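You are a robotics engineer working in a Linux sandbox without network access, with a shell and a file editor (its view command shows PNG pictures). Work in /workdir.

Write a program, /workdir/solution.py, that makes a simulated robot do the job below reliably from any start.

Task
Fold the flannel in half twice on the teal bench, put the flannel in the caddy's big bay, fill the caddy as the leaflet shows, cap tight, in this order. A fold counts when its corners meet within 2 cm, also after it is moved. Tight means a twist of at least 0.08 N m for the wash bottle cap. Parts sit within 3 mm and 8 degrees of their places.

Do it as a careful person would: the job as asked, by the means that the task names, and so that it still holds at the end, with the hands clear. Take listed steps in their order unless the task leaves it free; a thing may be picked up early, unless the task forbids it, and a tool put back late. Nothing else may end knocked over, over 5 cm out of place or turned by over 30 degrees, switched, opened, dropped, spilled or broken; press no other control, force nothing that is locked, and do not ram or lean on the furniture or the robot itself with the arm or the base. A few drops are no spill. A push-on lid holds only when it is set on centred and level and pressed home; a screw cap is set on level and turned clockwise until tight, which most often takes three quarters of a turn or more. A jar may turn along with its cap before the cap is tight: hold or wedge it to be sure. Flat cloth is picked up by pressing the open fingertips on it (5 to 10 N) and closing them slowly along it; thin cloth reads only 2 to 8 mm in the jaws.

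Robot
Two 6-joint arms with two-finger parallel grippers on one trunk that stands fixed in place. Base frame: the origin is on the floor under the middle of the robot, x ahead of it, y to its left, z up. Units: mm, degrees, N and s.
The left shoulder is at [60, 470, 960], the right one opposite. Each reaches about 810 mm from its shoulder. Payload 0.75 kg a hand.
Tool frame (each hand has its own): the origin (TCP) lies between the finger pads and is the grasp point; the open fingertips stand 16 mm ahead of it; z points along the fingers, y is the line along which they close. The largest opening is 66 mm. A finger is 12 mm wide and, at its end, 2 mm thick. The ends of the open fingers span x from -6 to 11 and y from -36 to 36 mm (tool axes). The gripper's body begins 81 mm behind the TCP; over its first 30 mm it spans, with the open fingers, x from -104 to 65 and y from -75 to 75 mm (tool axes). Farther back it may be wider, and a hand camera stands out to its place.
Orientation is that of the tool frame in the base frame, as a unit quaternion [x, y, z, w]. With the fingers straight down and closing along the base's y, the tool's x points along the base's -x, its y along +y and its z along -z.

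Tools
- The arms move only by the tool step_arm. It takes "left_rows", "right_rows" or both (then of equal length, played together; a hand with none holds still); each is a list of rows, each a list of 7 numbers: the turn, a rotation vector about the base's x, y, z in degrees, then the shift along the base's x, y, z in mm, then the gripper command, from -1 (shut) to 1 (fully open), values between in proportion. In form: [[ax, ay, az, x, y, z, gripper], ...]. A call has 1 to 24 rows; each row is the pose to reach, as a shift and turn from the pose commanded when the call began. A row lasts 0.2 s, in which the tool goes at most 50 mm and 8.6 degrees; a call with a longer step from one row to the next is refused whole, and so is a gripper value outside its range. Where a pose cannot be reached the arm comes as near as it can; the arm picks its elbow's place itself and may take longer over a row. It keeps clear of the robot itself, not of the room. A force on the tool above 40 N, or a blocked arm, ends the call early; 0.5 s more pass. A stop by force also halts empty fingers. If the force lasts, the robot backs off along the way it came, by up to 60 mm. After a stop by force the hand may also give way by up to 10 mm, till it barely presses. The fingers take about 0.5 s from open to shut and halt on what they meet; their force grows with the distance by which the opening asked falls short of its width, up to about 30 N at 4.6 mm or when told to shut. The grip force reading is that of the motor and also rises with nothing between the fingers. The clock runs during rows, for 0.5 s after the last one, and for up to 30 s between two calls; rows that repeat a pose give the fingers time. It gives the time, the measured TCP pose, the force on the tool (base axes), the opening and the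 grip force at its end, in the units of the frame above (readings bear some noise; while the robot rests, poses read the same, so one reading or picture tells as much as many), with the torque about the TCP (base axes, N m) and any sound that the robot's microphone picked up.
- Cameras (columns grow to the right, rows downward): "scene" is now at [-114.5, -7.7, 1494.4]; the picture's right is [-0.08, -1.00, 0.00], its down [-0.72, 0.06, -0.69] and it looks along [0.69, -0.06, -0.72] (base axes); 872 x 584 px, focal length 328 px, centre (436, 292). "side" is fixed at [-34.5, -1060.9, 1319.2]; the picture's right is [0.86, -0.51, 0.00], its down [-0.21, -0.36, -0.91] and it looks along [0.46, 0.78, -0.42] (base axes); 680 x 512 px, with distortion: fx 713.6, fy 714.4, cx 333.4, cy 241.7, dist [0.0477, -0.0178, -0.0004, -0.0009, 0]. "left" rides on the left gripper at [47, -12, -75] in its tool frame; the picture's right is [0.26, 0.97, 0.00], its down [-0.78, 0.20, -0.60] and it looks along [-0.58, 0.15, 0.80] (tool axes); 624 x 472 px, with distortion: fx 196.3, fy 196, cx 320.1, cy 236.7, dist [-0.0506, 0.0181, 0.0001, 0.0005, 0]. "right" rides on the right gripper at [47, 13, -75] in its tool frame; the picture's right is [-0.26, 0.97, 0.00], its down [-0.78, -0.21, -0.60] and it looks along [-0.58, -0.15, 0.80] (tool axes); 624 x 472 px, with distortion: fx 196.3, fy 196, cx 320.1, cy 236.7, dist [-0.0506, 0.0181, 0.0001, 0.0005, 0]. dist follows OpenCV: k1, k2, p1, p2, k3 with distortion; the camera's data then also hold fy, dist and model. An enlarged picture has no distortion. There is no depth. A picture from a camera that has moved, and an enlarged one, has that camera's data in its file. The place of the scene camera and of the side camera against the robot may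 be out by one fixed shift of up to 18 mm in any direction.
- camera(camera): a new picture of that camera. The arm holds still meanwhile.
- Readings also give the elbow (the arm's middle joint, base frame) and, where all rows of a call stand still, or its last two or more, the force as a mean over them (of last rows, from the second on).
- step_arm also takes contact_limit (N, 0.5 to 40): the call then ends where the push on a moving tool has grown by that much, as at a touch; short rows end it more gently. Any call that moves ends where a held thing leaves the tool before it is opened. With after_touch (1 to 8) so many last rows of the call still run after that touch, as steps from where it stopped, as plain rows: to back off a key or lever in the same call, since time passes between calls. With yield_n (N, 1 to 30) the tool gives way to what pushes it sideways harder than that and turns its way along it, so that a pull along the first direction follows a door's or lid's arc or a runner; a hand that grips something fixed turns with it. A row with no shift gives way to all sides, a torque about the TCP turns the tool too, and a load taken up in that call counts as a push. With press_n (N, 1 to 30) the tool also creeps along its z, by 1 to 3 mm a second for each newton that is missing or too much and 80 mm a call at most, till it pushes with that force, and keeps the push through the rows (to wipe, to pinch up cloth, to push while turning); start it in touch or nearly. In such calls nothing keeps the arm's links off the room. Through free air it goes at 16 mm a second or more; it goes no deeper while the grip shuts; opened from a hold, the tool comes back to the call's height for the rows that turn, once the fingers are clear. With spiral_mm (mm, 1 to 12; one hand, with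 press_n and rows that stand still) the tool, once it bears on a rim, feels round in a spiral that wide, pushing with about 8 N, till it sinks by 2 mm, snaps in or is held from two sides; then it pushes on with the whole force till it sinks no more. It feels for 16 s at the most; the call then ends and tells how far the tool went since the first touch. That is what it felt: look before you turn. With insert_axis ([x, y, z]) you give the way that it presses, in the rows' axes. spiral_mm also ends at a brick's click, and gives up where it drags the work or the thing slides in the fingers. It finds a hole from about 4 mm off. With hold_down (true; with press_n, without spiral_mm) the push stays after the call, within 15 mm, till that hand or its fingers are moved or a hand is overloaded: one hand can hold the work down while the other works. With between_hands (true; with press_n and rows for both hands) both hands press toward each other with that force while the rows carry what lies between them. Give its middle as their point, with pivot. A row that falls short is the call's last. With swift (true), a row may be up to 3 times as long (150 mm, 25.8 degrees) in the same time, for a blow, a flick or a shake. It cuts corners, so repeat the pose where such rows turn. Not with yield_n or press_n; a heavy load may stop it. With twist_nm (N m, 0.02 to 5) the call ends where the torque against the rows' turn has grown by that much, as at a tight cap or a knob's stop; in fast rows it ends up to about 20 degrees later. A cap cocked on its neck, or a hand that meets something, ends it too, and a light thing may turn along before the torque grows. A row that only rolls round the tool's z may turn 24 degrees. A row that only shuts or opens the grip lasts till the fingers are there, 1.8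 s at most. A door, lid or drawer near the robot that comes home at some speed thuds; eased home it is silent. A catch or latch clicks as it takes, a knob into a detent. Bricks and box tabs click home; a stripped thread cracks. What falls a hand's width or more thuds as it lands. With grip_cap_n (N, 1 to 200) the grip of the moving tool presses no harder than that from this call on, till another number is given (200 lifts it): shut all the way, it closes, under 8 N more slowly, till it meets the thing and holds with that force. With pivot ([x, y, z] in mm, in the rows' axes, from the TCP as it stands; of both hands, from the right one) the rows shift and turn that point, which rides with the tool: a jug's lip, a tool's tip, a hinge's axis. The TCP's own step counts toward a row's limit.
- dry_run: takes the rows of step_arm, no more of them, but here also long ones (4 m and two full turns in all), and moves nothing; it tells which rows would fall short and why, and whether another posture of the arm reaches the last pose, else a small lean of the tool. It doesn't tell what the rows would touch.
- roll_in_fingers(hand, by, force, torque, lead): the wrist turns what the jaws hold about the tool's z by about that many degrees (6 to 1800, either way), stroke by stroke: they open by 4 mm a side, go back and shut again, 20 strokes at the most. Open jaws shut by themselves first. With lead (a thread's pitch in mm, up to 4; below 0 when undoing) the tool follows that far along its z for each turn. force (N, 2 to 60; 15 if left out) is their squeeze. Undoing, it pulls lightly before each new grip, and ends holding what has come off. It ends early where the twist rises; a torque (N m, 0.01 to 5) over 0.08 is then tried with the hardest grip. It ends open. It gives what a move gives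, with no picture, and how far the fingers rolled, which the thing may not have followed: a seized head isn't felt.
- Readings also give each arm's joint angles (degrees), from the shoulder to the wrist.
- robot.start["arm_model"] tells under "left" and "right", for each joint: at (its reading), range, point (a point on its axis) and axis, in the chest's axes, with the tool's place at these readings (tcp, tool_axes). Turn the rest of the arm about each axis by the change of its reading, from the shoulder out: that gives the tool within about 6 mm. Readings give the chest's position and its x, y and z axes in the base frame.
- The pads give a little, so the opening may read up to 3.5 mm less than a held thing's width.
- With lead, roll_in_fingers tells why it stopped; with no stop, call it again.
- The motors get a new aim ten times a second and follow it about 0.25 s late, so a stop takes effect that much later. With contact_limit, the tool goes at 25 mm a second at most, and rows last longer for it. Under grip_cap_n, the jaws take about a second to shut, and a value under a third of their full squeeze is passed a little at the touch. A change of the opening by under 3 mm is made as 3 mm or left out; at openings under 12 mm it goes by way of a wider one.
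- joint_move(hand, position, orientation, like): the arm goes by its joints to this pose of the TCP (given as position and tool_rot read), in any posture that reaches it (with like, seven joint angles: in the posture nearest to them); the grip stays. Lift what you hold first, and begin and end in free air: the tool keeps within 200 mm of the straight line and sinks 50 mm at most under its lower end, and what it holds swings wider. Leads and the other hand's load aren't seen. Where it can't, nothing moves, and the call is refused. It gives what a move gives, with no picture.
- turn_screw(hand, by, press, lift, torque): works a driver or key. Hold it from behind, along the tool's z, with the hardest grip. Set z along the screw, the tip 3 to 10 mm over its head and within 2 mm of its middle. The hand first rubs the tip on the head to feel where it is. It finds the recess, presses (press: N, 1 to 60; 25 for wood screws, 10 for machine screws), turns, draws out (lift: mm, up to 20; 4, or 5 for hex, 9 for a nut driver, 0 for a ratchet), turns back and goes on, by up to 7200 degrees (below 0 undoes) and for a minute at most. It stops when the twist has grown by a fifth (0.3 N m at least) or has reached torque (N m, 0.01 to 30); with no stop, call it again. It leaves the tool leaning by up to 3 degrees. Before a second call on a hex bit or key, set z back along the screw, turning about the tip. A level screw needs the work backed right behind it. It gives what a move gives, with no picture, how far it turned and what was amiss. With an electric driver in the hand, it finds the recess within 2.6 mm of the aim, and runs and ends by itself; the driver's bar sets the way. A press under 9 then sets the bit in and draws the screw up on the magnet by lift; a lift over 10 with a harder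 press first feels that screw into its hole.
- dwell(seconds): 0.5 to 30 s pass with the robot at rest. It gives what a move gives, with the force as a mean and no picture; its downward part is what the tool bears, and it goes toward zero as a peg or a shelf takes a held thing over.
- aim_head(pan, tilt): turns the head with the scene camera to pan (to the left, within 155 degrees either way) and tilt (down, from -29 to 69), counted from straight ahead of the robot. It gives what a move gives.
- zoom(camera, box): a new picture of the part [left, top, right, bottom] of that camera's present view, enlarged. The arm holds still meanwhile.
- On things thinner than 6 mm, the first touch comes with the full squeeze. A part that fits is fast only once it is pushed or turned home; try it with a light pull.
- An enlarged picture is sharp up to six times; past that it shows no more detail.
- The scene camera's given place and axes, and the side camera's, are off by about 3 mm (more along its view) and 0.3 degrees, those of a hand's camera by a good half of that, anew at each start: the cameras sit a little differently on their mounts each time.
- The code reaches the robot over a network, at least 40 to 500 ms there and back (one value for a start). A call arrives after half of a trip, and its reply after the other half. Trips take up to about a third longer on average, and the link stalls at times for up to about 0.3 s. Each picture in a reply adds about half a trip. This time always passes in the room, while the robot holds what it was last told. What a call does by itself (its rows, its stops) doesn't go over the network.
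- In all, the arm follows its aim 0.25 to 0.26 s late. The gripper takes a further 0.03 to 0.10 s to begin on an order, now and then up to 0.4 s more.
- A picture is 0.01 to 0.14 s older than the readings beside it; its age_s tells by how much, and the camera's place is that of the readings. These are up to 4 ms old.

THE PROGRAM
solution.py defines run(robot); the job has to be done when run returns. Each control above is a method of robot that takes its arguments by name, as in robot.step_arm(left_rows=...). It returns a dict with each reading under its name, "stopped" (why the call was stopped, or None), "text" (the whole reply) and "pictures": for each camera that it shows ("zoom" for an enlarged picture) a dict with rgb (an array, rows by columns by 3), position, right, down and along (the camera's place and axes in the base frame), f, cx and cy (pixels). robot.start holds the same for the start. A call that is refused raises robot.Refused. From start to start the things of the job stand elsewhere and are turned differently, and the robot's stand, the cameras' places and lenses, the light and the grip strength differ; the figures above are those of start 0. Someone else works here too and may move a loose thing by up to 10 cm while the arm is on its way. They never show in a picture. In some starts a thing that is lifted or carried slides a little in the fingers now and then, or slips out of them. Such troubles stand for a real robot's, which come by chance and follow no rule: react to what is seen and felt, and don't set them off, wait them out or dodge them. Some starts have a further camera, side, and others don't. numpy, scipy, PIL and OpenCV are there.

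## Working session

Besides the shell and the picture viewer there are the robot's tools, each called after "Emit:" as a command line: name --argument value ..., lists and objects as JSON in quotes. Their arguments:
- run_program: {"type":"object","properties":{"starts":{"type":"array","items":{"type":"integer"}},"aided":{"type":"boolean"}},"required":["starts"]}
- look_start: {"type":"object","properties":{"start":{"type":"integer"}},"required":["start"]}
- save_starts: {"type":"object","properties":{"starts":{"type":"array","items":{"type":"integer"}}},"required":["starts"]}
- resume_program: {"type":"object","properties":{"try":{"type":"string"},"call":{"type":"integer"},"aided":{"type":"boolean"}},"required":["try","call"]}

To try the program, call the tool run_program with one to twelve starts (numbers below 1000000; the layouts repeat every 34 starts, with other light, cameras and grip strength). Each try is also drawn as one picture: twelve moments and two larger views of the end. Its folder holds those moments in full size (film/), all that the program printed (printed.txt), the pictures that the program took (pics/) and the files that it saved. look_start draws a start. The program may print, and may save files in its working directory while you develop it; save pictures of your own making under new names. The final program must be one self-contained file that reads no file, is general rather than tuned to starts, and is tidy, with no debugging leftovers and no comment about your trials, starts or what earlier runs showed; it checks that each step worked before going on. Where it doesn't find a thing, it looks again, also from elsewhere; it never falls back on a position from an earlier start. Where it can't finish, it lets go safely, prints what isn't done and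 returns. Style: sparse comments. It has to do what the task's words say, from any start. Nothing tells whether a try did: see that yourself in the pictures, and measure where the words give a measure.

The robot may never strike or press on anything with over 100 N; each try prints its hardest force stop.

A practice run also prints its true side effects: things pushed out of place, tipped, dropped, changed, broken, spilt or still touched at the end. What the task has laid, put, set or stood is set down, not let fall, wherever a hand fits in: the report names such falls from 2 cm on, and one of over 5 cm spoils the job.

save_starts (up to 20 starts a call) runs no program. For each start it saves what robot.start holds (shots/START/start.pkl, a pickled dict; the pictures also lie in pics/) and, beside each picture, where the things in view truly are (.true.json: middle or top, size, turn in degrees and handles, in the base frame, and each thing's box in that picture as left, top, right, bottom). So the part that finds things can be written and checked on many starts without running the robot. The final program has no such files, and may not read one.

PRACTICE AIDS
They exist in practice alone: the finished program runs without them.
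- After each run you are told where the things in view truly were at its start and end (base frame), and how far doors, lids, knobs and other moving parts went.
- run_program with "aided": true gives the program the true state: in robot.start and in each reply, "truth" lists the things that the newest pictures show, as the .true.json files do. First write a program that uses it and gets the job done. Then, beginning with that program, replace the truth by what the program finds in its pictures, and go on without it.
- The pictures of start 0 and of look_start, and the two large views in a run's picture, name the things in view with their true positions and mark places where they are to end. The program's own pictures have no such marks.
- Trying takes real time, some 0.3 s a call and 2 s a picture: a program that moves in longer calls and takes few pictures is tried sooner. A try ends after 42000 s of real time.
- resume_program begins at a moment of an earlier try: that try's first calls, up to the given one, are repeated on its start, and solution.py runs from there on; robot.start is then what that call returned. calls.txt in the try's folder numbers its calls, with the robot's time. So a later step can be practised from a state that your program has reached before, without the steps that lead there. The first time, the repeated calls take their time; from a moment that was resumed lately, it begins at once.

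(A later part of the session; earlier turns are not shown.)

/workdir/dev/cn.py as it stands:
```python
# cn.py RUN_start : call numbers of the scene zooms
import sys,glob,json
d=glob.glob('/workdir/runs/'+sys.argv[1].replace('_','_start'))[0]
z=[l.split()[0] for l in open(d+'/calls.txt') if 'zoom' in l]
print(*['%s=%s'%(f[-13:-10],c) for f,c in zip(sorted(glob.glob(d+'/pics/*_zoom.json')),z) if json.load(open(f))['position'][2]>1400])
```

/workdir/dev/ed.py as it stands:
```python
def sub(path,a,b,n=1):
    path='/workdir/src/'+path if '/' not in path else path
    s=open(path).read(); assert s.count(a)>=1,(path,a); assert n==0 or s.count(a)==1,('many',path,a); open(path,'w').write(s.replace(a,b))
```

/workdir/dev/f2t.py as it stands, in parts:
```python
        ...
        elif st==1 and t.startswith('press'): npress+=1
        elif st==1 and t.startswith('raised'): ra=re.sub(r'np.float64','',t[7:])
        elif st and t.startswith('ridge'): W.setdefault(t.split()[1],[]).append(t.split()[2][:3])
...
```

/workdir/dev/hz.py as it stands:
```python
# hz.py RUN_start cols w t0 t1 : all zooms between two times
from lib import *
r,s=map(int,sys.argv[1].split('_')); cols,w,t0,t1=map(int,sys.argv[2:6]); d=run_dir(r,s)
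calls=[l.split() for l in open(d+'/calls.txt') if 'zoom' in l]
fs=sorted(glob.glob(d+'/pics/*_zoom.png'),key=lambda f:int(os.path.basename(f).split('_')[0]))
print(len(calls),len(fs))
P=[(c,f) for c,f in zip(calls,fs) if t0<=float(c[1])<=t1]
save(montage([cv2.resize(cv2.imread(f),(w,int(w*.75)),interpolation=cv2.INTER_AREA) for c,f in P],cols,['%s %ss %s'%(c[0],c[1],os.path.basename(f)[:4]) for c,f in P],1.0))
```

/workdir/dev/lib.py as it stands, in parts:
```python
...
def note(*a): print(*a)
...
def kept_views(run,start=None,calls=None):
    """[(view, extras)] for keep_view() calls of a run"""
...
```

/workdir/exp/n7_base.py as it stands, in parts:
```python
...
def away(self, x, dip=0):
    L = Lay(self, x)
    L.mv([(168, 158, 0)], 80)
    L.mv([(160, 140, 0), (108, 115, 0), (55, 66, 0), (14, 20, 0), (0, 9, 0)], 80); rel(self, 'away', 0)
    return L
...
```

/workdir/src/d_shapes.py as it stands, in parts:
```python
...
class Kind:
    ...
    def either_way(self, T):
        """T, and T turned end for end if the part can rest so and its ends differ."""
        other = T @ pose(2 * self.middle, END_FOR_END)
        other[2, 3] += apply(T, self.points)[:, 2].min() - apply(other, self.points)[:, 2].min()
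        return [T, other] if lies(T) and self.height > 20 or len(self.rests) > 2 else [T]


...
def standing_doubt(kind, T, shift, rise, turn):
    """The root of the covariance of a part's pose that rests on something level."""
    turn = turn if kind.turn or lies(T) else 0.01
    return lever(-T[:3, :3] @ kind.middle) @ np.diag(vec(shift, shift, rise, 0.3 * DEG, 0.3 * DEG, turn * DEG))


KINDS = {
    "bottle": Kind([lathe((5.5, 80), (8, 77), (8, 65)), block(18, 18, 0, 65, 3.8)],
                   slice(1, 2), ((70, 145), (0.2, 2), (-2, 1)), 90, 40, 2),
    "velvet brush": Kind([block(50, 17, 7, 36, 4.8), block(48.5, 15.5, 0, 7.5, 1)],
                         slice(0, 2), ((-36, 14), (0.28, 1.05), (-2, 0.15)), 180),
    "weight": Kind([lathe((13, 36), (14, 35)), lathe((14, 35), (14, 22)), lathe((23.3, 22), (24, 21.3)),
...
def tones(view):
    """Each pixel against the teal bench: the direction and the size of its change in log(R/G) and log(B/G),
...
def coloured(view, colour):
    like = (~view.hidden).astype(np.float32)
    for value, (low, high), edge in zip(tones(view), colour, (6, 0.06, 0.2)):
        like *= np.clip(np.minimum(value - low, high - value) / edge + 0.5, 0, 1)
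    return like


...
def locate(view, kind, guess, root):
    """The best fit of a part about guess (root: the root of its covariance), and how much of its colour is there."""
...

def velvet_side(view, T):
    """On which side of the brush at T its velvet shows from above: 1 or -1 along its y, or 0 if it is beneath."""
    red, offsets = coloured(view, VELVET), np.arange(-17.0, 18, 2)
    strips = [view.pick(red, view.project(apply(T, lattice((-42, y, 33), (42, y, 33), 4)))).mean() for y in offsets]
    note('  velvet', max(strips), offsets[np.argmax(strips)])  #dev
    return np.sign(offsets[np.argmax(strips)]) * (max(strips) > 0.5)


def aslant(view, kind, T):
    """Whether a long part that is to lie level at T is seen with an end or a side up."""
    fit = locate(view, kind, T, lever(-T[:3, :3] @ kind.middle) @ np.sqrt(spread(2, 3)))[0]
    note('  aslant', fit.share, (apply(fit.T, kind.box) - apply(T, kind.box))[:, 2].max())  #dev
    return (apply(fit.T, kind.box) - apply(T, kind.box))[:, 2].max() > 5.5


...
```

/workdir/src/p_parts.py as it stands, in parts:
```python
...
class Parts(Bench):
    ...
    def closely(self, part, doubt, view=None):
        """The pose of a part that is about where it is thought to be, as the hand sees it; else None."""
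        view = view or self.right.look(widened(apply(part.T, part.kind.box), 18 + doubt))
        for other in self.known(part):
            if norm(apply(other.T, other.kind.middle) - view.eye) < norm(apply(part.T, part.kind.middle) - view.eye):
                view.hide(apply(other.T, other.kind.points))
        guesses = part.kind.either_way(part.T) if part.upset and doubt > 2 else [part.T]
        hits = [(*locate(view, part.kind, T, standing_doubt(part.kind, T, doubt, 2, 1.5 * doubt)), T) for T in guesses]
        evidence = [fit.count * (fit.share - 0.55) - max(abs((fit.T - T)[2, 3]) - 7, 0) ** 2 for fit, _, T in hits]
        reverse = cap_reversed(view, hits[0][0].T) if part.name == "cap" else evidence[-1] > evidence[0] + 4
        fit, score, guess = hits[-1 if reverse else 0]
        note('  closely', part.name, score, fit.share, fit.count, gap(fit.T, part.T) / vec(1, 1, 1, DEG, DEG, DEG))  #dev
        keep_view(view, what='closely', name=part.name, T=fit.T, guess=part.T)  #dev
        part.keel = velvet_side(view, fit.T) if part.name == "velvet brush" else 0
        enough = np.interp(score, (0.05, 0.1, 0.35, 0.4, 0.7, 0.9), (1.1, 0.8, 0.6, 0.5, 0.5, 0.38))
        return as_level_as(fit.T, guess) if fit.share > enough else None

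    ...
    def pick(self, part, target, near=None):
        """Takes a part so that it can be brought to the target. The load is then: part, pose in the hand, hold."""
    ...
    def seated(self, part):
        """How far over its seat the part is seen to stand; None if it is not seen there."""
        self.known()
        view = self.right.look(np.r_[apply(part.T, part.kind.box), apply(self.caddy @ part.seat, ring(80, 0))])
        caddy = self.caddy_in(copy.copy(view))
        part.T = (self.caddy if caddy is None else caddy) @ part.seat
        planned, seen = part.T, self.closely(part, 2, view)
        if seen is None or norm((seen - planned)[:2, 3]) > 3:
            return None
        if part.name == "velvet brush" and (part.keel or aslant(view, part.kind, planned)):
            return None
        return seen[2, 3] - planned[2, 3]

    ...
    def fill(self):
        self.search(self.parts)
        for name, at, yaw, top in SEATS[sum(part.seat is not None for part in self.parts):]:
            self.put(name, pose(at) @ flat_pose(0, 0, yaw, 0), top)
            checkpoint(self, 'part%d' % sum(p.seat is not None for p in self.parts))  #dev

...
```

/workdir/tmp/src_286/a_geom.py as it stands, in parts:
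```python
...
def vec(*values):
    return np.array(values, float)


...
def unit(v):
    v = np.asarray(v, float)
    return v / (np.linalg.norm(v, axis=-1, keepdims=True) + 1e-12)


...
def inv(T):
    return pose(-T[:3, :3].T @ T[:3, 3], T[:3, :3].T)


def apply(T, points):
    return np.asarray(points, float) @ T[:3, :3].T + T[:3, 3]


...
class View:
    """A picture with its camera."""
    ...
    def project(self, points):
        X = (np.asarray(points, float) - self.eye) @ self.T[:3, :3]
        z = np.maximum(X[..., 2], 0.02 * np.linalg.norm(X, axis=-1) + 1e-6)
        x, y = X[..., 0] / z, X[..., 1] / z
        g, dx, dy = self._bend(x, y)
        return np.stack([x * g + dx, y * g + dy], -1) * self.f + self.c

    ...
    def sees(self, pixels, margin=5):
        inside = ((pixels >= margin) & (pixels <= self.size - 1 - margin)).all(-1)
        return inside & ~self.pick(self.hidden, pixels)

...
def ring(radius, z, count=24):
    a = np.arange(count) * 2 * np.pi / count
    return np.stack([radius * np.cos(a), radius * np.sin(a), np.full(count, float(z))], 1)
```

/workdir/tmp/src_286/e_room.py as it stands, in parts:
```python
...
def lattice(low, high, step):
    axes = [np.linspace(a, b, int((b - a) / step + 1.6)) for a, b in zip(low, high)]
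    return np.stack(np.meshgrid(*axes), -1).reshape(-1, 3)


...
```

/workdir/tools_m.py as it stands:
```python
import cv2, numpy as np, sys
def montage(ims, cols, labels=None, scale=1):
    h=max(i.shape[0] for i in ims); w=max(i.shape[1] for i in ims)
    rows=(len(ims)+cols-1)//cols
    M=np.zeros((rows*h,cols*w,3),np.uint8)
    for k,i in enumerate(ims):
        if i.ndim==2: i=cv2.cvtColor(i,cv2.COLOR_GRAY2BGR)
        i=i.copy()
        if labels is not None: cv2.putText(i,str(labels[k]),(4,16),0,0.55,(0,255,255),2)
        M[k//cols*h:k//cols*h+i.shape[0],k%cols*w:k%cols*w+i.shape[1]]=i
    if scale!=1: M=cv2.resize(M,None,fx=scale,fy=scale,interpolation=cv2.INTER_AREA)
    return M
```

View /workdir/tmp/a.png

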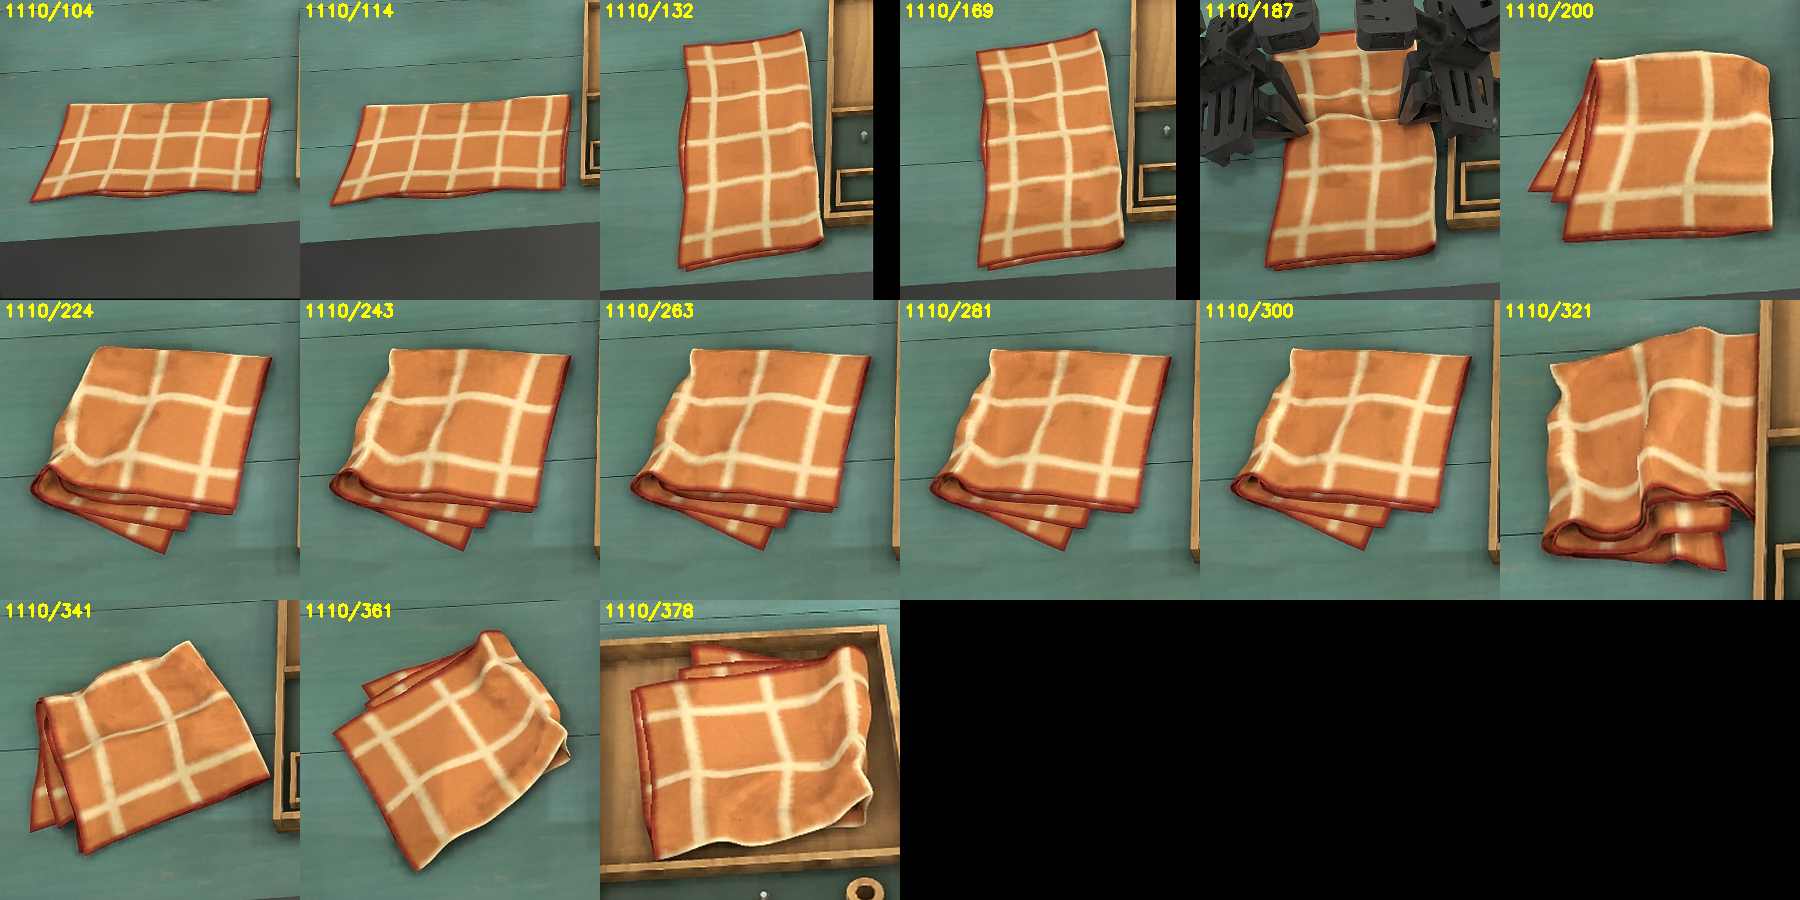

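```bash
cd /workdir; cat src/q_fold.py src/f_flannel.py
```

```text
# ---------------------------------------------------------------- folding

# For so many layers: the jaws' opening when they are set on the cloth, their push, down to what opening they push,
# and how far from the left and the right edge they stand.
PINCHES = {1: (38, 6, 0, 20, 14), 2: (50, 18, 21, 24, 27)}
SQUARED = 117  # from the second crease to a wall, when the ends of all layers bear against it


def tip_pose(arm, p, yaw=0.0, width=0.0, lean=10.0, dip=0.0):
    """The hand turned to the other one, jaws along yaw, its nearer fingertip at p (z from the bench).
    It leans further, and then tips forward, as far as its reach demands."""
    side = np.sign(arm.shoulder[1])
    for total in np.arange(lean, 85):
        over = min(total, max(lean, 35))
        R = rot(np.cross(toward(yaw), UP) * (dip + total - over) * DEG) @ hand_pose(p, yaw - 90 * side, over)[:3, :3]
        T = pose(p + UP * (BENCH + 6 * np.sin(over * DEG)), R) @ pose((-4, side * width / 2, -TIP))
        if arm.stretch(T) < -8:
            break
    return T


def level_pose(arm, p, facing, lean=0.0, lean_to=None, dip=0.0, width=0.0):
    """The middle between the fingertips at p (z from the bench), or with a width the right one, which dips under the other.
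    The hand leans further if its reach demands."""
    for lean in np.arange(lean, 60, 0.5):
        R = rot(toward(facing) * dip * DEG) @ hand_pose(p, facing, lean, lean_to)[:3, :3]
        T = pose(p + UP * (BENCH + 6 * np.sin(lean * DEG)), R) @ pose((-4, width / 2, -TIP))
        if arm.stretch(T) < -10:
            break
    return T


def above(p, height):
    return np.asarray(p) * (1, 1, 0) + height * UP


class Folding(Parts):
    """Folds the flannel with both hands beside the caddy, and brings it into the bay."""

    def flannel(self):
        """With the hands out of the way: the outline of the flannel on the bench."""
        self.park_both()
        low, high = self.caddy[:3, 3] + vec(-240, 60, 0), self.caddy[:3, 3] + vec(260, 700, 0)
        view = self.scene(box_corners(low, high))
        view.hide(apply(self.caddy, box_corners((-165, -103, 0), (165, 103, RIM))), 2)
        view.hide(apply(self.leaflet, PAGE * (1, 1, 0.94) + 18 * UP), 0)
        points = flannel_points(view, low, high, 2)
        if len(points) < 8000:
            raise Trouble("the flannel was not found")
        outline = Outline(points if len(points) > 70000 else flannel_points(view, low, high, 5))
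        note('outline', outline.corners[:, :2].round().tolist(), 2 * outline.half[:2], outline.yaw); cloth_note(self, view, 'flannel', seen=outline.corners)  #dev
        return outline

    # Hands on the cloth

    def poses(self, points, yaw=0.0, leans=(26, 38), **shape):
        """Poses for the hands at these points. Close together they lean apart."""
        poses = {arm: tip_pose(arm, p, yaw, **shape) for arm, p in points.items()}
        if len(points) == 2 and norm(points[self.left] - points[self.right]) < 200:
            left, right = leans
            poses[self.right] = tip_pose(self.right, points[self.right], yaw, lean=right, **shape)
            lean = np.degrees(np.arcsin(poses[self.right][:3, 2] @ toward(yaw + 90)))
            poses[self.left] = tip_pose(self.left, points[self.left], yaw, lean=left + max(right - lean, -6), **shape)
        return poses

    def move(self, stops, speed, yaw=0.0, trim=False, arms=None, **shape):
        poses = [self.poses(points, yaw, **shape) for points in stops]
        go({arm: [P[arm] for P in poses] for arm in arms or stops[0]}, speed=speed, width=shape.get("width"), trim=trim)

    def hover(self, points, yaw=0.0, **shape):
        for arm, T in self.poses(points, yaw, **shape).items():
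            self.travel(T, arm=arm, width=shape.get("width", 0))

    def press(self, arms, drop, force, tries=5):
        """Lowers the hands by drop and presses down with about this force, until they are raised again."""
        free = {arm: np.clip(arm.value("wrist_force")[2], 1.5, 6) for arm in arms}
        more = dict.fromkeys(arms, force)
        for lower in [drop] + [0] * (tries - 1):
            for arm in more:
                arm.push += more[arm]
            if lower:
                go({arm: [shifted(arm.aim, -UP * lower)] for arm in more}, speed=30)
            else:
                play({arm: ([arm.holding(arm.goal)], arm.grip) for arm in more})
            short = {arm: force + free[arm] - arm.value("wrist_force")[2] for arm in more}
            note('  press', [(a.side, '%.1f push %.1f f %.1f' % (tip_height(a), a.push, force - short[a]), a.value('wrist_force')[:2]) for a in more])  #dev
            more = {arm: max(min(short[arm], force), (580 / norm((arm.aim[:3, 3] - arm.shoulder)[:2])) ** 2)
                    for arm in more if short[arm] > force / 5}
            if not more:
                break

    def tow(self, arm, spot, shift):
        """Pulls the flannel along by a spot near its leading edge, under the shut fingertips."""
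        T = hand_pose(above(spot, BENCH + 2), heading(shift), 20) @ pose((-4, 0, -TIP))
        self.travel(shifted(T, 40 * UP), arm=arm, width=0)
        arm.go(shifted(T, 10 * UP), speed=80)
        self.press([arm], 10, 8)
        arm.go(shifted(arm.aim, shift), speed=40)
        note('  towed', shift, arm.value('wrist_force'), tip_height(arm))  #dev
        arm.go(shifted(arm.aim, 50 * UP), speed=80)

    def slide(self, outline, end, spots, **shape):
        """Drags the flannel to this pose under the shut fingertips, set on these spots of it, without swinging it out."""
        def least(T):
            return apply(T, SQUARE * outline.half).min(0) * vec(1, 1, 0)

        def at(T, height):
            return {arm: above(apply(T, spot), height) for arm, spot in spots.items()}

        change = gap(end, outline.T)
        bound = np.minimum(least(outline.T), least(end))
        path = [nudged(outline.T, change * s) for s in np.linspace(0, 1, int(norm(change * vec(1, 1, 0, 0, 0, 190)) / 25) + 2)]
        path = [shifted(T, np.maximum(bound - least(T), 0)) for T in path]
        self.hover(at(path[0], 40), **shape)
        self.move([at(path[0], 12)], 80, **shape)
        self.press(spots, 11, 5)
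        self.move([at(T, 1) for T in path[1:]], 70, **shape)
        note('  slid', [(a.side, a.value('wrist_force')) for a in spots])  #dev
        self.move([at(path[-1], 50)], 80, **shape)

    def gather(self, arms, force, width=0):
        """Shuts the pressing fingers slowly. From this width on they only brush the cloth."""
        for _ in range(4):
            try:
                set_widths(arms, width, int((arms[0].width - width) / 8) + 1)
                break
            except Stopped:
                if max(arm.width for arm in arms) < width + 5:
                    break
                for arm in arms:
                    arm.grip = arm.grip_for(arm.width)
                self.press(arms, 0, force)
        if width:
            cloth_note(self, self.scene(widened(self.left.aim[None, :3, 3], 160)), 'gathered')  #dev
            for arm in arms:
                arm.push = 0.0
            with suppress(Stopped):
                go({arm: [shifted(arm.T, UP)] for arm in arms}, speed=30)
            note('  raised', [round(tip_height(a), 1) for a in arms], [round(a.value('wrist_force')[2]) for a in arms])  #dev
        for _ in range(2):
            with suppress(Stopped):
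                return set_widths(arms, 0, int(arms[0].width / 8) + 1)

    def pleated(self, outline):
        """Whether the pinch has drawn in one layer's corner. The left hand sees the far end, and the head the near one."""
        low, high = outline.corners.min(0) - vec(20, 0, 0), outline.corners.max(0) + vec(20, 50, 0)
        for end, view in ((1, self.left.look()), (-1, self.scene(box_corners(low, high)))):
            before, now = (stray_corner(points, outline.T, end)[0] for points in (outline.points, flannel_points(view, low, high, 3)))
            note('  stray', end, before, now); keep_view(view, what='stray')  #dev
            if now > max(20, before + 12):
                return True
        return False

    def smooth_out(self):
        """Lets go of a ridge, spreads it flat under the opening fingertips, and pulls a pleat out by its corner."""
        with suppress(Stopped):
            set_widths(self.hands, 26, 3)
        self.press(self.hands, 0, 8)
        for _ in range(3):
            with suppress(Stopped):
                set_widths(self.hands, OPEN, 6)
                break
        go({arm: [shifted(arm.T, 35 * UP)] for arm in self.hands}, speed=50)
        for _ in range(3):
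            outline = self.flannel()
            short, corner = max((stray_corner(outline.points, outline.T, end) for end in (1, -1)), key=lambda stray: stray[0])
            note('  pleat', short, corner)  #dev
            if short < 20:
                break
            out = vec(np.sign(corner[0]), 1, 0)
            spot, pull = corner - 12 * out, out * (short + 20, -6, 0)
            if apply(outline.T, spot + pull)[0] < self.area[0] - 205:  # too near the bench's edge
                spot, pull = vec(125, 0, 0), vec(50, 8, 0)
            self.slide(outline, outline.T @ pose(pull), {self.left: spot})

    # The folds

    def pinch_middle(self, outline, layers):
        """Pinches up a ridge across the flannel's middle, with all its layers. Returns the two points that are held,
        or None if the flannel has to be looked at anew."""
        yaw, ahead, missing = outline.yaw, toward(outline.yaw), self.hands
        local = apply(inv(outline.T), outline.points)
        across = local[np.abs(local[:, 0]) < 22, 1]
        width, force, ridge, left, right = PINCHES[layers]
        spots = [(0, y, 1.5 * layers) for y in (across.max() - left, across.min() + right)]
        points = dict(zip(self.hands, apply(outline.T, spots)))

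        def at(height):
            return {arm: above(p - ahead * width / 2, height) for arm, p in points.items()}

        def holds(arm):
            note('  ridge', arm.side, arm.width)  #dev
            return 2.5 < arm.width < 8.7 if layers > 1 and arm is self.left else 1.1 < arm.width < 12

        self.hover(at(35), yaw, width=width)
        for attempt in range(4):
            self.move([at(20)], 50, yaw, True, missing, width=width)
            for arm in missing:
                view = arm.look(widened(points[arm][None], 40))
                seen = line_near(view, points[arm], ahead, 18)
                note('  line', arm.side, seen if seen is None else (seen - points[arm]) @ ahead); keep_view(view, what='line', seen=seen)  #dev
                if seen is None and not (attempt or outline.steady):
                    return None
                points[arm] = points[arm] if seen is None else seen
            self.move([at(10)], 40, yaw, True, missing, width=width)
            self.press(missing, 9, force + attempt)
            note('  tips', [(a.side, apply(a.T, (4, 0, TIP)) - points[a]) for a in missing])  #dev
            self.gather(missing, force, ridge)
            cloth_note(self, self.scene(widened(outline.corners, 40)), 'pinched')  #dev
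            missing = [arm for arm in missing if not holds(arm)]
            if layers > 1 and (missing or self.pleated(outline)):
                return self.smooth_out()
            if not missing:
                return points
            set_widths(missing, width, 2)
        raise Trouble("the flannel could not be pinched up")

    def fold(self, outline, layers):
        """Lifts the flannel by its middle line till both halves hang, and lays it down away from the robot."""
        points = self.pinch_middle(outline, layers)
        if not points:
            return
        apart = norm(points[self.left] - points[self.right])
        x, y = self.place[0], self.place[1] + 32
        x = min(x + 80, self.right.shoulder[0] + np.sqrt(700 ** 2 - (y - self.right.shoulder[1]) ** 2))

        def at(back, height):
            return {self.left: vec(x - back, y + apart, height), self.right: vec(x - back, y, height)}

        self.move([{arm: above(p, height) for arm, p in points.items()} for height in (60, 160)], 80, outline.yaw)
        cloth_note(self, self.scene(widened(outline.corners, 40)), 'lifted')  #dev
        self.move([at(168, 155)], 80)
        checkpoint(self, 'hung%d' % layers)  #dev
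        self.move([at(153, 138), at(103, 108), at(55, 64), at(14, 18), at(0, 3 + 3 * layers)], 80)
        set_widths(self.hands, 28, 2)
        self.move([at(-6, 35), at(0, 70)], 60, width=28)
        checkpoint(self, 'fold%d' % layers)  #dev

    @property
    def place(self):
        """Where the middle of the flannel's right edge is to lie for a fold: beside the caddy, as near as the bench allows."""
        return vec(max(self.caddy[0, 3] - 55, 380), self.caddy[1, 3] + 125, 0)

    def right_reach(self, p):
        return norm((p - self.right.shoulder)[:2])

    def next_move(self, outline, layers):
        """Folds the flannel if it lies right for that, or else draws it there. Halved, it has to lie lengthwise."""
        half, crosswise = HALF / layers, layers > 1 and outline.half[0] < outline.half[1]
        end = flat_pose(self.place[0], self.place[1] + half, -92 * crosswise)
        back = np.clip(305 - min(end[0, 3], outline.T[0, 3] + 99 * crosswise), -110, 0)
        spots = [(back, 120, 0), (back, -125, 0)] if layers == 1 else [(115, 20, 0), (back, -10, 0)]
        spots = dict(zip(self.hands, apply(flat_pose(0, 0, 90 * crosswise, 0), spots)))
        room = outline.corners[1:3, 1].min() - self.place[1] + 5
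        pinch = apply(outline.T, (0, -half, 0))
        if self.right_reach(apply(outline.T, spots[self.right])) > 705 and room > 15:
            self.tow(self.left, apply(outline.T, (np.clip(6 * outline.yaw, -50, 90), 22 - outline.half[1], 0)), toward(-90) * room)
        elif crosswise or abs(outline.yaw) > 10 or pinch[0] < 345 or self.right_reach(pinch) > max(self.right_reach(self.place) + 12, 640):
            self.slide(outline, end, spots)
        else:
            checkpoint(self, 'placed%d' % layers)  #dev
            self.fold(outline, layers)

    def fold_twice(self):
        """Looks at the flannel before each move, and goes by the size that it has."""
        corners = 0
        for _ in range(18):
            outline = self.flannel()
            outline.steady, corners = norm(outline.corners - corners) < 12, outline.corners.copy()
            try:
                if outline.measures(HALF, HALF, 36):
                    return self.square_up()
                if outline.measures(2 * HALF, 2 * HALF + 8, 30):
                    outline.complete()
                    self.next_move(outline, 1)
                elif outline.measures(HALF, 2 * HALF, 32):
                    self.next_move(outline, 2)
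                else:
                    raise Trouble("the flannel does not lie flat and square")
            except Stopped:
                self.let_be()
        raise Trouble("the flannel could not be folded")
< truncated lines 283-296 >
..., high, 12, 0.65)
        if len(points) < 8000:
            raise Trouble("the flannel was not found")
        outline, pixels = Outline(points), view.project(points + 12 * UP)
        outline.high, red = view.on_plane(pixels, BENCH + BAY[2] + 19), view.pick(redness(view), pixels)
        view.hide(np.r_[points[::40], points[::40] + 30 * UP], 8)
        self.follow_caddy(view)
        if outline.T[1, 3] > self.bay[1, 3] + 97:
            outline.turn_to_hems(red)
        note('packet', apply(inv(self.bay), outline.corners)[:, :2].round().tolist(), 2 * outline.half[:2], outline.yaw, 45.0); cloth_note(self, view, 'packet', seen=outline.corners)  #dev
        return outline

    def line_up(self, outline, end, within):
        """Slides and turns the packet toward end, by about a quarter turn at the most. False if it lies there."""
        miss = gap(end, outline.T)[[0, 1, 5]] / (1, 1, DEG)
        if (np.abs(miss) < within).all():
            return False
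        turn = miss[2] * (1.11 if abs(miss[2]) < 108 else 0.6)
        way, aside = toward(80 - turn / 2 - outline.yaw), toward(90 - outline.yaw)
        left, right = (size * way / np.abs(way).max() for size in (51, -43))
        right = right + aside * max(self.caddy[1, 3] + 150 - apply(outline.T, right)[1], 0)
        self.slide(outline, flat_pose(*end[:2, 3], outline.yaw + turn), {self.left: left, self.right: right}, leans=(36, 33))
        return True

    def set_on(self, arm, T, width, force=6):
        """Sets the fingertips down from above, and presses."""
        self.travel(shifted(T, 50 * UP), arm=arm, width=width)
        arm.go(shifted(T, 17 * UP), speed=80, trim=True)
        self.press([arm], 17, force, force - 1)

    def knock_up(self, outline, wall):
        """The left hand holds the packet by its second crease. In turns, the right fingertips push its open side in,
        and both take it along till the ends of all layers stand against the wall."""
        left, right = self.hands
        start = outline.folded_corner()
        side = apply(inv(start), outline.points)[:, 0].max()
        narrow, along = min(124, side - 40), apply(inv(wall) @ start, (120, 0, 0))[0]
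        near, away = (wall @ flat_pose(along, -length, 4, 0) @ pose((-120, 0, 0)) for length in (SQUARED, SQUARED + 42))
        stops = [(start, narrow), (start, narrow + 10), (near, narrow + 8), (away, narrow + 8)]
        stops += [(away, narrow - 2), (away, narrow + 8), (near, narrow + 6)]

        def hold(T):
            return level_pose(left, above(apply(T, (84, 38, 0)), 3), heading(T[:3, 1]) + 6, 28)

        def finger(T, width, height=0):
            p = np.minimum(apply(inv(wall) @ T, (width + 3, 112, 0)), (np.inf, -28, 0))
            return tip_pose(right, above(apply(wall, p), height), lean=25, dip=10)

        note('  knock', side, *(inv(wall) @ start)[:2, 3])  #dev
        self.set_on(left, hold(start), 66)
        self.set_on(right, finger(start, side + 10), 0, 2)
        go({left: [hold(T) for T, _ in stops], right: [finger(*stop) for stop in stops]}, speed=30)
        cloth_note(self, self.scene(widened(outline.corners, 90)), 'sided')  #dev
        right.go(finger(near, narrow + 32, 4), finger(near, narrow + 46, 50), speed=50)

    def square_up(self):
        """Brings the packet's corners together on the bench, against the caddy's wall."""
        knocks = 0
        for _ in range(9):
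            outline = self.packet()
            wall = self.caddy @ flat_pose(0, 103, 180, 0)
            if knocks and outline.creases_from(wall)[1] < 143 + 5 * knocks:
                note('squared', outline.creases_from(wall)[1]); checkpoint(self, 'squared')  #dev
                return
            with suppress(Stopped):
                if not self.line_up(outline, flat_pose(max(wall[0, 3] - 60, 400), wall[1, 3] + 106, 180), (25, 40, 15)):
                    checkpoint(self, 'turned')  #dev
                    self.knock_up(outline, wall)
                    knocks += 1
            self.let_be()
        raise Trouble("the flannel's corners could not be brought together")

    # Into the bay

    def scoop(self, outline, aside):
        """One finger goes under the second crease, nearly flat and so far from its middle, and the other one closes on it.
        The packet is hauled if they hold it."""
        arm = self.right if self.right_reach(outline.T[:3, 3]) < 718 else self.left
        crease = outline.folded_corner(0)

        def at(inward, height, width):
            p = above(apply(crease, (68 + aside, inward, 0)), height)
            return level_pose(arm, p, outline.yaw, 6, outline.yaw + 5, 30, width)

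        stops = (4, 0, OPEN), (20, 8, 36), (24, 10, 0)
        self.set_on(arm, at(-14, 0, OPEN), OPEN)
        arm.go(at(*stops[0]), speed=30)
        arm.push = 0.0
        for leg in zip(stops, stops[1:]):
            way = np.linspace(*leg, 7)[1:]
            arm.follow([at(*stop) for stop in way], width=way[:, 2])
        note('  bite', arm.width)  #dev
        arm.go(at(50, 50, 0), speed=50)
        note('  crease', arm.width); cloth_note(self, self.scene(widened(outline.corners, 60)), 'scooped')  #dev
        if arm.width > 1.2:
            self.haul(arm, aside / 2)

    def haul(self, arm, aside):
        """Draws the packet over the wall by its raised crease, and lays that down in the bay."""
        for stops in (((-45, 150, 88, 15), (-15, 125, 90, 5), (8, 95, 90, -5), (8, 50, 75, 0)), ((3, 0, 60, 0), (-4, -46, 25, 0), (-4, -60, 12, 0))):
            points = [above(apply(self.bay, (x + aside, y, 0)), height) for x, y, height, _ in stops]
            arm.go(*(level_pose(arm, p, stop[3], 15, arm.bearing(p)) for p, stop in zip(points, stops)), speed=60)
            cloth_note(self, self.scene(widened(points[-1][None] + vec(0, 50, BENCH - 30), 150)), 'hauled')  #dev
        arm.set_width(28, 2)
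        arm.go(shifted(arm.aim, 60 * UP), speed=60)

    def drag(self, poses, spot, width):
        """Drags the packet over the bay's floor through these poses, under the open right fingertips set on this spot of it."""
        arm = self.right
        first, *way = (level_pose(arm, above(apply(T, spot), BAY[2] + 3), heading(T[:3, 1]) - 12, 14) for T in poses)
        self.set_on(arm, first, width, 7)
        for T in way:
            arm.go(T, speed=35)
        cloth_note(self, self.scene(widened(arm.aim[None, :3, 3], 140)), 'dragged')  #dev
        arm.go(shifted(arm.aim, 50 * UP), speed=60)

    def into_corner(self, outline, corner, row):
        """Draws the packet clear of the bay's corner, held this far from its second crease, and squares it there:
        by turns its open side and its ends. The ends come first if a lower layer shows that falls short of the others."""
        start = outline.folded_corner()
        side, ends, _ = apply(inv(start), outline.points).T
        free, short = max(ends.max() + 14, 160), ends[side > side[ends > 70].max() - 8].max()
        stops = [(196, free, 2)]
        if short < min(124, ends.max() - 10):
            stops += [(168, max(short - 16, 95), 2), (168, free, 0)]
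        stops += [(132, free, -2), (146, free, -1), (146, 111, 2), (146, 132, 0), (128, 132, -2), (137, SQUARED, 1)]
        note('  knock', free - 14, *(inv(corner) @ start)[:2, 3], 'short', short)  #dev
        self.drag([start] + [corner @ flat_pose(-x, -y, turn, 0) for x, y, turn in stops], (78, row, 0), 66)

    def stroke_down(self, corner, aside):
        """So far from the far wall, the nearer hand strokes the packet's corners down, and any ruck away from them."""
        arm = self.left if corner[1, 3] > -10 else self.right
        points = [above(apply(corner, (-aside, -y, 0)), BAY[2] + z) for y, z in ((3, 45), (3, 34), (4, 16), (13, 11), (22, 7))]
        first, second, *way = (level_pose(arm, p, arm.bearing(p), 10) for p in points)
        self.travel(first, arm=arm, width=0)
        arm.go(second, speed=40, trim=True)
        arm.go(*way, speed=40, trim=True)
        self.press([arm], 5, 2, 1)
        note('  stroked', arm.side, 180 - tilt_of(arm.T), apply(inv(corner) @ arm.T, (4, 0, TIP)) - (0, 0, BAY[2]))  #dev
        arm.go(shifted(arm.aim, 50 * UP), speed=60)

    def stow(self):
        """Turns the packet's second crease toward the caddy, brings the packet over the wall and squares it in the bay."""
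        scoops, knocks, strokes, squared = 0, 0, 0, False
        for _ in range(22):
            outline = self.packet()
            corner, local = self.bay @ pose((92, 97, 0)), apply(inv(self.bay), outline.points)
            middle, (low, high), over = local.mean(0), np.percentile(local, (1, 99), axis=0), local[local[:, 1] < 85]
            inside = -97 < low[0] < -25 and -99 < low[1] and high[1] < 101 + 2 * knocks
            squared = inside and knocks and (squared or (outline.creases_from(corner) < (147 + 3 * knocks, 129 + 2 * knocks)).all())
            raised = knocks and strokes < 2 and (apply(inv(corner), outline.high) @ vec(1, 2, 0)).max() > -1
            note('  top corner', (apply(inv(corner), outline.high) @ vec(1, 2, 0)).max(), squared)  #dev
            if squared and not raised:
                note('stowed', outline.creases_from(corner), low, high); checkpoint(self, 'stowed')  #dev
                return
            with suppress(Stopped):
                if raised:
                    strokes += 1
                    self.stroke_down(corner, 17 - 3 * strokes)
                elif inside:
                    checkpoint(self, 'inside')  #dev
                    self.into_corner(outline, corner, 42 + 16 * (knocks % 2))
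                    knocks += 1
                elif len(over) > 1500:
                    self.drag([self.bay @ pose(middle), self.bay], over.mean(0) - middle, 30)
                elif scoops > 4:
                    break
                elif not self.line_up(outline, flat_pose(max(self.caddy[0, 3] - 85, 350), self.caddy[1, 3] + 228, 32), (18, 12, 12)):
                    checkpoint(self, 'beside')  #dev
                    scoops += 1
                    self.scoop(outline, 9 * (scoops // 2) * (-1) ** scoops)
            self.let_be()
        raise Trouble("the flannel could not be brought into the bay")

    def let_be(self):
        """Opens the hands that pinch the flannel, close over it, and raises them."""
        for arm in self.hands:
            if arm.width < 20 and arm.aim[2, 3] < BENCH + 130:
                arm.go(shifted(arm.aim, UP * min(BENCH + 42 - arm.aim[2, 3], 0)), speed=50)
                arm.set_width(46, 2)
            self.rise(arm, 80)
# ---------------------------------------------------------------- seeing the flannel

HALF = 151.5
SQUARE = np.array([[-1, 1, 0], [-1, -1, 0], [1, -1, 0], [1, 1, 0]], float)


def redness(view):
    way, strength, _ = tones(view)
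    return strength * np.cos(way * DEG)


def flannel_points(view, low, high, height, least=0.45, step=1.0):
    """The points of the bench's plan that the flannel covers within these bounds."""
    plan = Plan(low, high, step)
    red, valid = plan.warp(view, BENCH + height, redness(view))
    labels, count = ndimage.label(closed(ndimage.binary_opening((red > least) & valid), 7 / step))
    sizes = np.bincount(labels.ravel())[1:]
    points = plan.xy[labels == sizes.argmax() + 1] if count else np.zeros((0, 2))
    return np.c_[points, np.full(len(points), BENCH)]


class Outline:
    """The flannel's outline: its pose, half sizes, and corners from near left round by near right."""

    def __init__(self, points):
        middle, size, turn = cv2.minAreaRect(points[:, :2].astype(np.float32))
        local = apply(inv(flat_pose(*middle, wrap(turn, 90))), points)
        self.points, self.half = points, np.ptp(local, axis=0) / 2
        self.corners, self.steady = points[(local @ SQUARE.T).argmax(0)], False

    @property
    def yaw(self):
        near_left, near_right, far_right, far_left = self.corners
        return heading(far_left + far_right - near_left - near_right + np.cross(near_left + far_left - near_right - far_right, UP))

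    @property
    def T(self):
        return flat_pose(*self.corners.mean(0)[:2], self.yaw)

    def measures(self, short, long, within):
        return np.abs(2 * np.sort(self.half[:2]) - (short, long)).max() < within

    def folded_corner(self, out=45):
        """For the packet: a frame where its creases meet, with x toward the open side and y toward the loose ends.
        The second crease is taken so far out from its middle."""
        x, y, _ = apply(inv(self.T), self.points).T
        return self.T @ pose((x[np.abs(y - 38) < 6].min(), y[np.abs(x - out) < 10].min(), 0))

    def creases_from(self, corner):
        """For the packet with its loose corners at this frame: how far back along its x and y the creases lie."""
        x, y, _ = -apply(inv(corner), self.points).T
        return vec(x[np.abs(y - y.min() - 35) < 8].max(), y[np.abs(x - x.min() - 42) < 8].max())

    def turn_to_hems(self, red):
        """For the packet: renumbers the corners so that the loose ones, where the points' redness shows the hems, come last."""
        def hem(out, along):
            return np.median([red[(np.abs(along - at) < 3) & (out > 40)].max(initial=0) for at in range(-45, 46, 9)])

        x, y, _ = apply(inv(self.T), self.points).T
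        quarters = round((45 - heading(np.sign([hem(x, y) - hem(-x, y), hem(y, x) - hem(-y, x)]))) / 90)
        self.corners, self.half[:2] = np.roll(self.corners, quarters, 0), np.roll(self.half[:2], quarters)

    def complete(self):
        """Makes up, from the other three, a corner of the open flannel whose tip is hidden."""
        excess = self.corners.T @ (1, -1, 1, -1)
        for k in (0, 2):
            if excess @ unit(self.corners[k - 2] - self.corners[k]) > 3:
                self.corners[k] -= excess


def stray_corner(points, T, end):
    """For the halved flannel at T with its open side to the left, at its far (1) or near (-1) end:
    how far the outer one of its two corners falls short of the longer one, and where it lies."""
    local = apply(inv(T), points)
    outer, longer = local[(local @ np.transpose([(0.4 * end, 1, 0), (end, 0.4, 0)])).argmax(0)]
    return abs(longer - outer)[0], outer


def line_near(view, guess, ahead, within):
    """Where a cream line that runs square to ahead passes near guess; None if none shows."""
    steps = np.arange(-within - 8, within + 8.1, 0.5)
    pixels = view.project(guess + steps[:, None, None] * ahead + np.arange(-12, 13)[:, None] * np.cross(UP, ahead))
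    red = np.ma.masked_array(view.pick(redness(view), pixels), ~view.sees(pixels, 1))
    profile = np.ma.median(np.ma.masked_less(red, 0.1), 1)
    dips = ndimage.gaussian_filter1d((np.ma.median(profile) - profile).filled(0), 4) * (np.abs(steps) <= within)
    near = (dips > dips.max() / 2) & (np.abs(steps - steps[dips.argmax()]) < 8)
    return guess + ahead * steps[near].mean() if dips.max() > 0.12 else None
```

```bash
cd /workdir; sed -n 139,168p runs/286_start1110/calls.txt | tr '\n' ';'; echo; cd dev; python3 cn.py 286_1109 | cut -c1-200; cat > /tmp/t.py <<'G'
from lib import *
kind=KINDS['weight']
def bore(view,T):
    toward_eye = unit(apply(inv(T), view.eye))[2]
    rim, inner = (view.pick(tones(view)[2], view.project(apply(T, ring(radius, 0)))) for radius in (10, 2))
    return round(toward_eye,2), round(float(np.median(rim)-np.percentile(inner,25)),2), round(float(np.percentile(rim,10)-np.percentile(inner,25)),2)
for s in (13,8):
    for v,k in kept_views(287,s,range(60,92)):
        if k['what']=='closely':
            hits=[locate(v,kind,T,standing_doubt(kind,T,6,2,9)) for T in kind.either_way(np.array(k['guess']))]
            print(s,k['file'][-7:-4],[(round(f.count*(f.share-.55)),round(sc,2),bore(v,f.T)) for f,sc in hits])
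G
python3 - < /tmp/t.py | sed 's/np.float64//g'
```

```text
139 277.1 s zoom;140 281.5 s step_arm;141 287.0 s step_arm;142 287.8 s step_arm;143 288.8 s step_arm;144 288.8 s zoom;145 288.9 s zoom;146 290.0 s step_arm;147 290.9 s step_arm;148 291.7 s step_arm;149 292.5 s step_arm;150 299.8 s step_arm;151 300.8 s step_arm;152 302.9 s step_arm;153 302.9 s camera;154 303.0 s zoom;155 306.5 s step_arm;156 309.7 s step_arm;157 313.7 s step_arm;158 314.9 s step_arm;159 317.3 s step_arm;160 319.1 s step_arm;161 319.9 s joint_move;162 324.1 s step_arm;163 325.6 s step_arm;164 326.4 s joint_move;165 331.2 s step_arm;166 331.3 s zoom;167 331.5 s zoom;168 336.8 s step_arm;
008=7 040=32 052=41 063=49 082=63 108=84 118=92 134=105 148=118 162=130 163=131 187=152 208=171 209=172 228=189 250=209 269=227 287=243 302=257 303=258
13 065 [(13, (0.35), ((-0.29), 0.92, 0.9)), (-21, 0.14, ((0.46), 0.09, -0.02))]
13 067 [(-1, 0.35, ((-0.19), 0.44, 0.42)), (-16, (0.15), ((0.44), -0.01, -0.06))]
13 080 [(21, 0.67, ((0.94), -0.13, -0.46)), (40, 0.66, ((-0.92), 0.06, 0.01))]
13 082 [(2, 0.51, ((0.6), -0.18, -0.97)), (46, 0.87, ((-0.5), 0.98, 0.95))]
13 084 [(45, 0.67, ((0.91), -0.18, -0.35)), (43, 0.65, ((-0.89), -0.0, -0.05))]
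13 086 [(27, 0.7, ((0.93), -0.15, -0.41)), (30, 0.68, ((-0.91), -0.02, -0.07))]
8 065 [(20, (0.42), ((-0.29), 1.44, 1.42)), (-21, 0.13, ((0.46), 0.05, -0.09))]
8 067 [(15, 0.34, ((-0.19), 1.46, 1.44)), (-20, (0.13), ((0.44), -0.06, -0.1))]
8 080 [(41, 0.58, ((0.94), -0.21, -0.56)), (51, 0.63, ((-0.93), 0.01, -0.03))]
8 083 [(7, 0.64, ((0.9), 0.01, -1.24)), (61, 0.67, ((-0.88), 1.64, 1.62))]
8 086 [(55, 0.71, ((0.94), -0.04, -0.43)), (48, 0.71, ((-0.93), -0.01, -0.05))]
8 088 [(36, 0.71, ((0.96), 0.02, -0.19)), (41, 0.78, ((-0.95), 0.02, -0.01))]
```

```bash
cd /workdir/dev; cat > /tmp/e.py <<'G'
from ed import sub
sub('d_shapes.py', '''def velvet_side(view, T):''', '''def bore_in_foot(view, T):
    """For the weight at T: 1 if its foot shows the dark bore, -1 if it should and does not, 0 if it faces away."""
    face, bore = (view.pick(tones(view)[2], view.project(apply(T, ring(radius, 0)))) for radius in (10, 2))
    return np.sign(np.median(face) - np.percentile(bore, 25) - 0.3) * (unit(apply(inv(T), view.eye))[2] < -0.25)


def velvet_side(view, T):''')
sub('p_parts.py', '''        reverse = cap_reversed''', '''        if part.name == "weight":
            evidence = np.add(evidence, [30 * bore_in_foot(view, fit.T) for fit, *_ in hits])
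        reverse = cap_reversed''')
G
python3 - < /tmp/e.py; python3 hz.py 286_1111 8 230 1000 1150
```

```text
133 133
```

View /workdir/tmp/a.png

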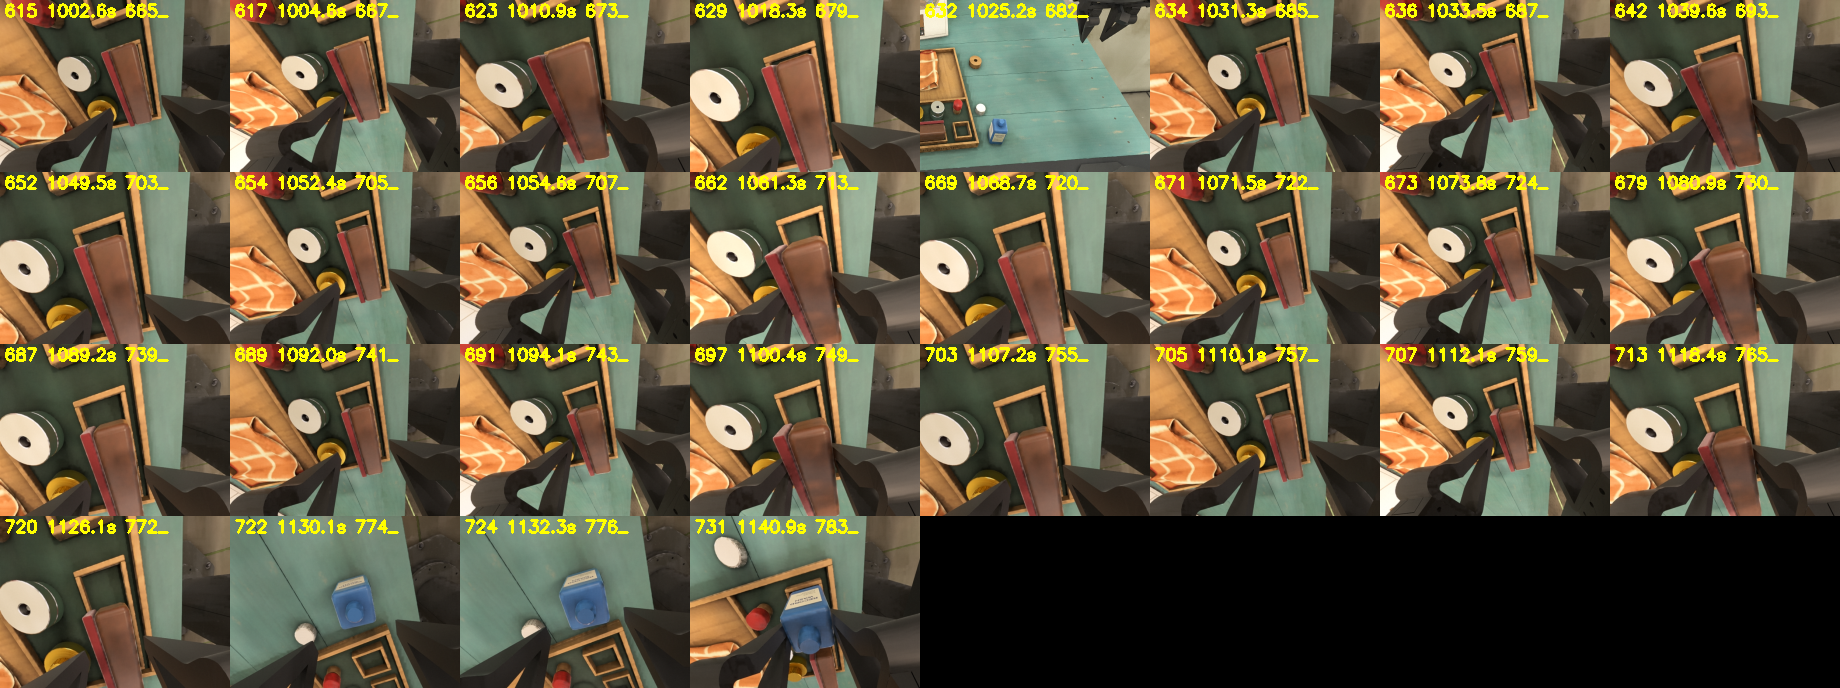

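```bash
cd /workdir/dev; cat > /tmp/e.py <<'G'
from ed import sub
sub('d_shapes.py', '''def aslant(view, kind, T):''', '''def falls_short(view, kind, T):
    """Whether a long part's colour is missing at an end of the place that it is to fill."""
    ends = [view.project(apply(T, lattice((-3, -9, 0), (3, 9, 0), 2) + vec(end * (kind.half[0] - 9), 0, kind.height))) for end in (-1, 1)]
    like, seen = coloured(view, kind.colour), [pixels[view.sees(pixels)] for pixels in ends]
    note('  ends', [(len(p), round(float(view.pick(like, p).mean()), 2)) for p in seen if len(p)])  #dev
    return any(len(pixels) > 30 and view.pick(like, pixels).mean() < 0.3 for pixels in seen)


def aslant(view, kind, T):''')
sub('p_parts.py', "(part.keel or aslant(view, part.kind, planned))", "(part.keel or falls_short(view, part.kind, planned) or aslant(view, part.kind, planned))")
G
python3 - < /tmp/e.py; cat > /tmp/t.py <<'G'
from lib import *
import lib
keep=pickle.load(open('/tmp/close.pkl','rb'))
def mk(d):
    v=View.__new__(View); v.__dict__.update(d); return v
out=[]
lib.note=lambda *a: out.append(a)
for d,k in keep['velvet brush']:
    if k['guess'][2][3]>748: print(falls_short(mk(d),KINDS['velvet brush'],np.array(k['guess'])),k['file'][14:26],out[-1][1],end=' | ')
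G
python3 - < /tmp/t.py
```

```text
False 083_start39/ [(40, 1.0), (40, 1.0)] | False 083_start47/ [(40, 0.93), (40, 0.72)] | False 083_start63/ [(40, 1.0), (40, 0.84)] | False 104_start107 [(40, 1.0), (40, 1.0)] | False 104_start35/ [(40, 0.77), (40, 1.0)] | False 104_start37/ [(40, 1.0), (40, 1.0)] | False 104_start42/ [(40, 1.0), (40, 1.0)] | False 104_start50/ [(40, 1.0), (40, 1.0)] | False 104_start58/ [(40, 0.57), (40, 0.89)] | False 104_start59/ [(40, 1.0), (40, 1.0)] | False 104_start61/ [(40, 1.0), (40, 1.0)] | False 104_start62/ [(40, 1.0), (40, 0.32)] | False 104_start75/ [(40, 0.95), (40, 1.0)] | False 104_start81/ [(40, 0.92), (40, 0.62)] | False 104_start82/ [(40, 1.0), (40, 1.0)] | False 162_start12/ [(40, 1.0), (40, 1.0)] | False 162_start14/ [(40, 1.0), (40, 1.0)] | False 162_start4/v [(40, 1.0), (40, 1.0)] | False 162_start8/v [(40, 0.99), (40, 1.0)] | False 162_start9/v [(40, 1.0), (40, 1.0)] | False 176_start10/ [(40, 1.0), (40, 1.0)] | False 176_start11/ [(40, 1.0), (40, 1.0)] | False 176_start12/ [(40, 1.0), (40, 1.0)] | False 176_start13/ [(40, 1.0), (40, 0.98)] | False 176_start17/ [(40, 1.0), (40, 1.0)] | False 176_start19/ [(40, 1.0), (40, 1.0)] | False 176_start21/ [(40, 1.0), (40, 1.0)] | False 176_start3/v [(40, 1.0), (40, 1.0)] | False 176_start4/v [(40, 1.0), (40, 1.0)] | False 176_start8/v [(40, 1.0), (40, 1.0)] | 
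```

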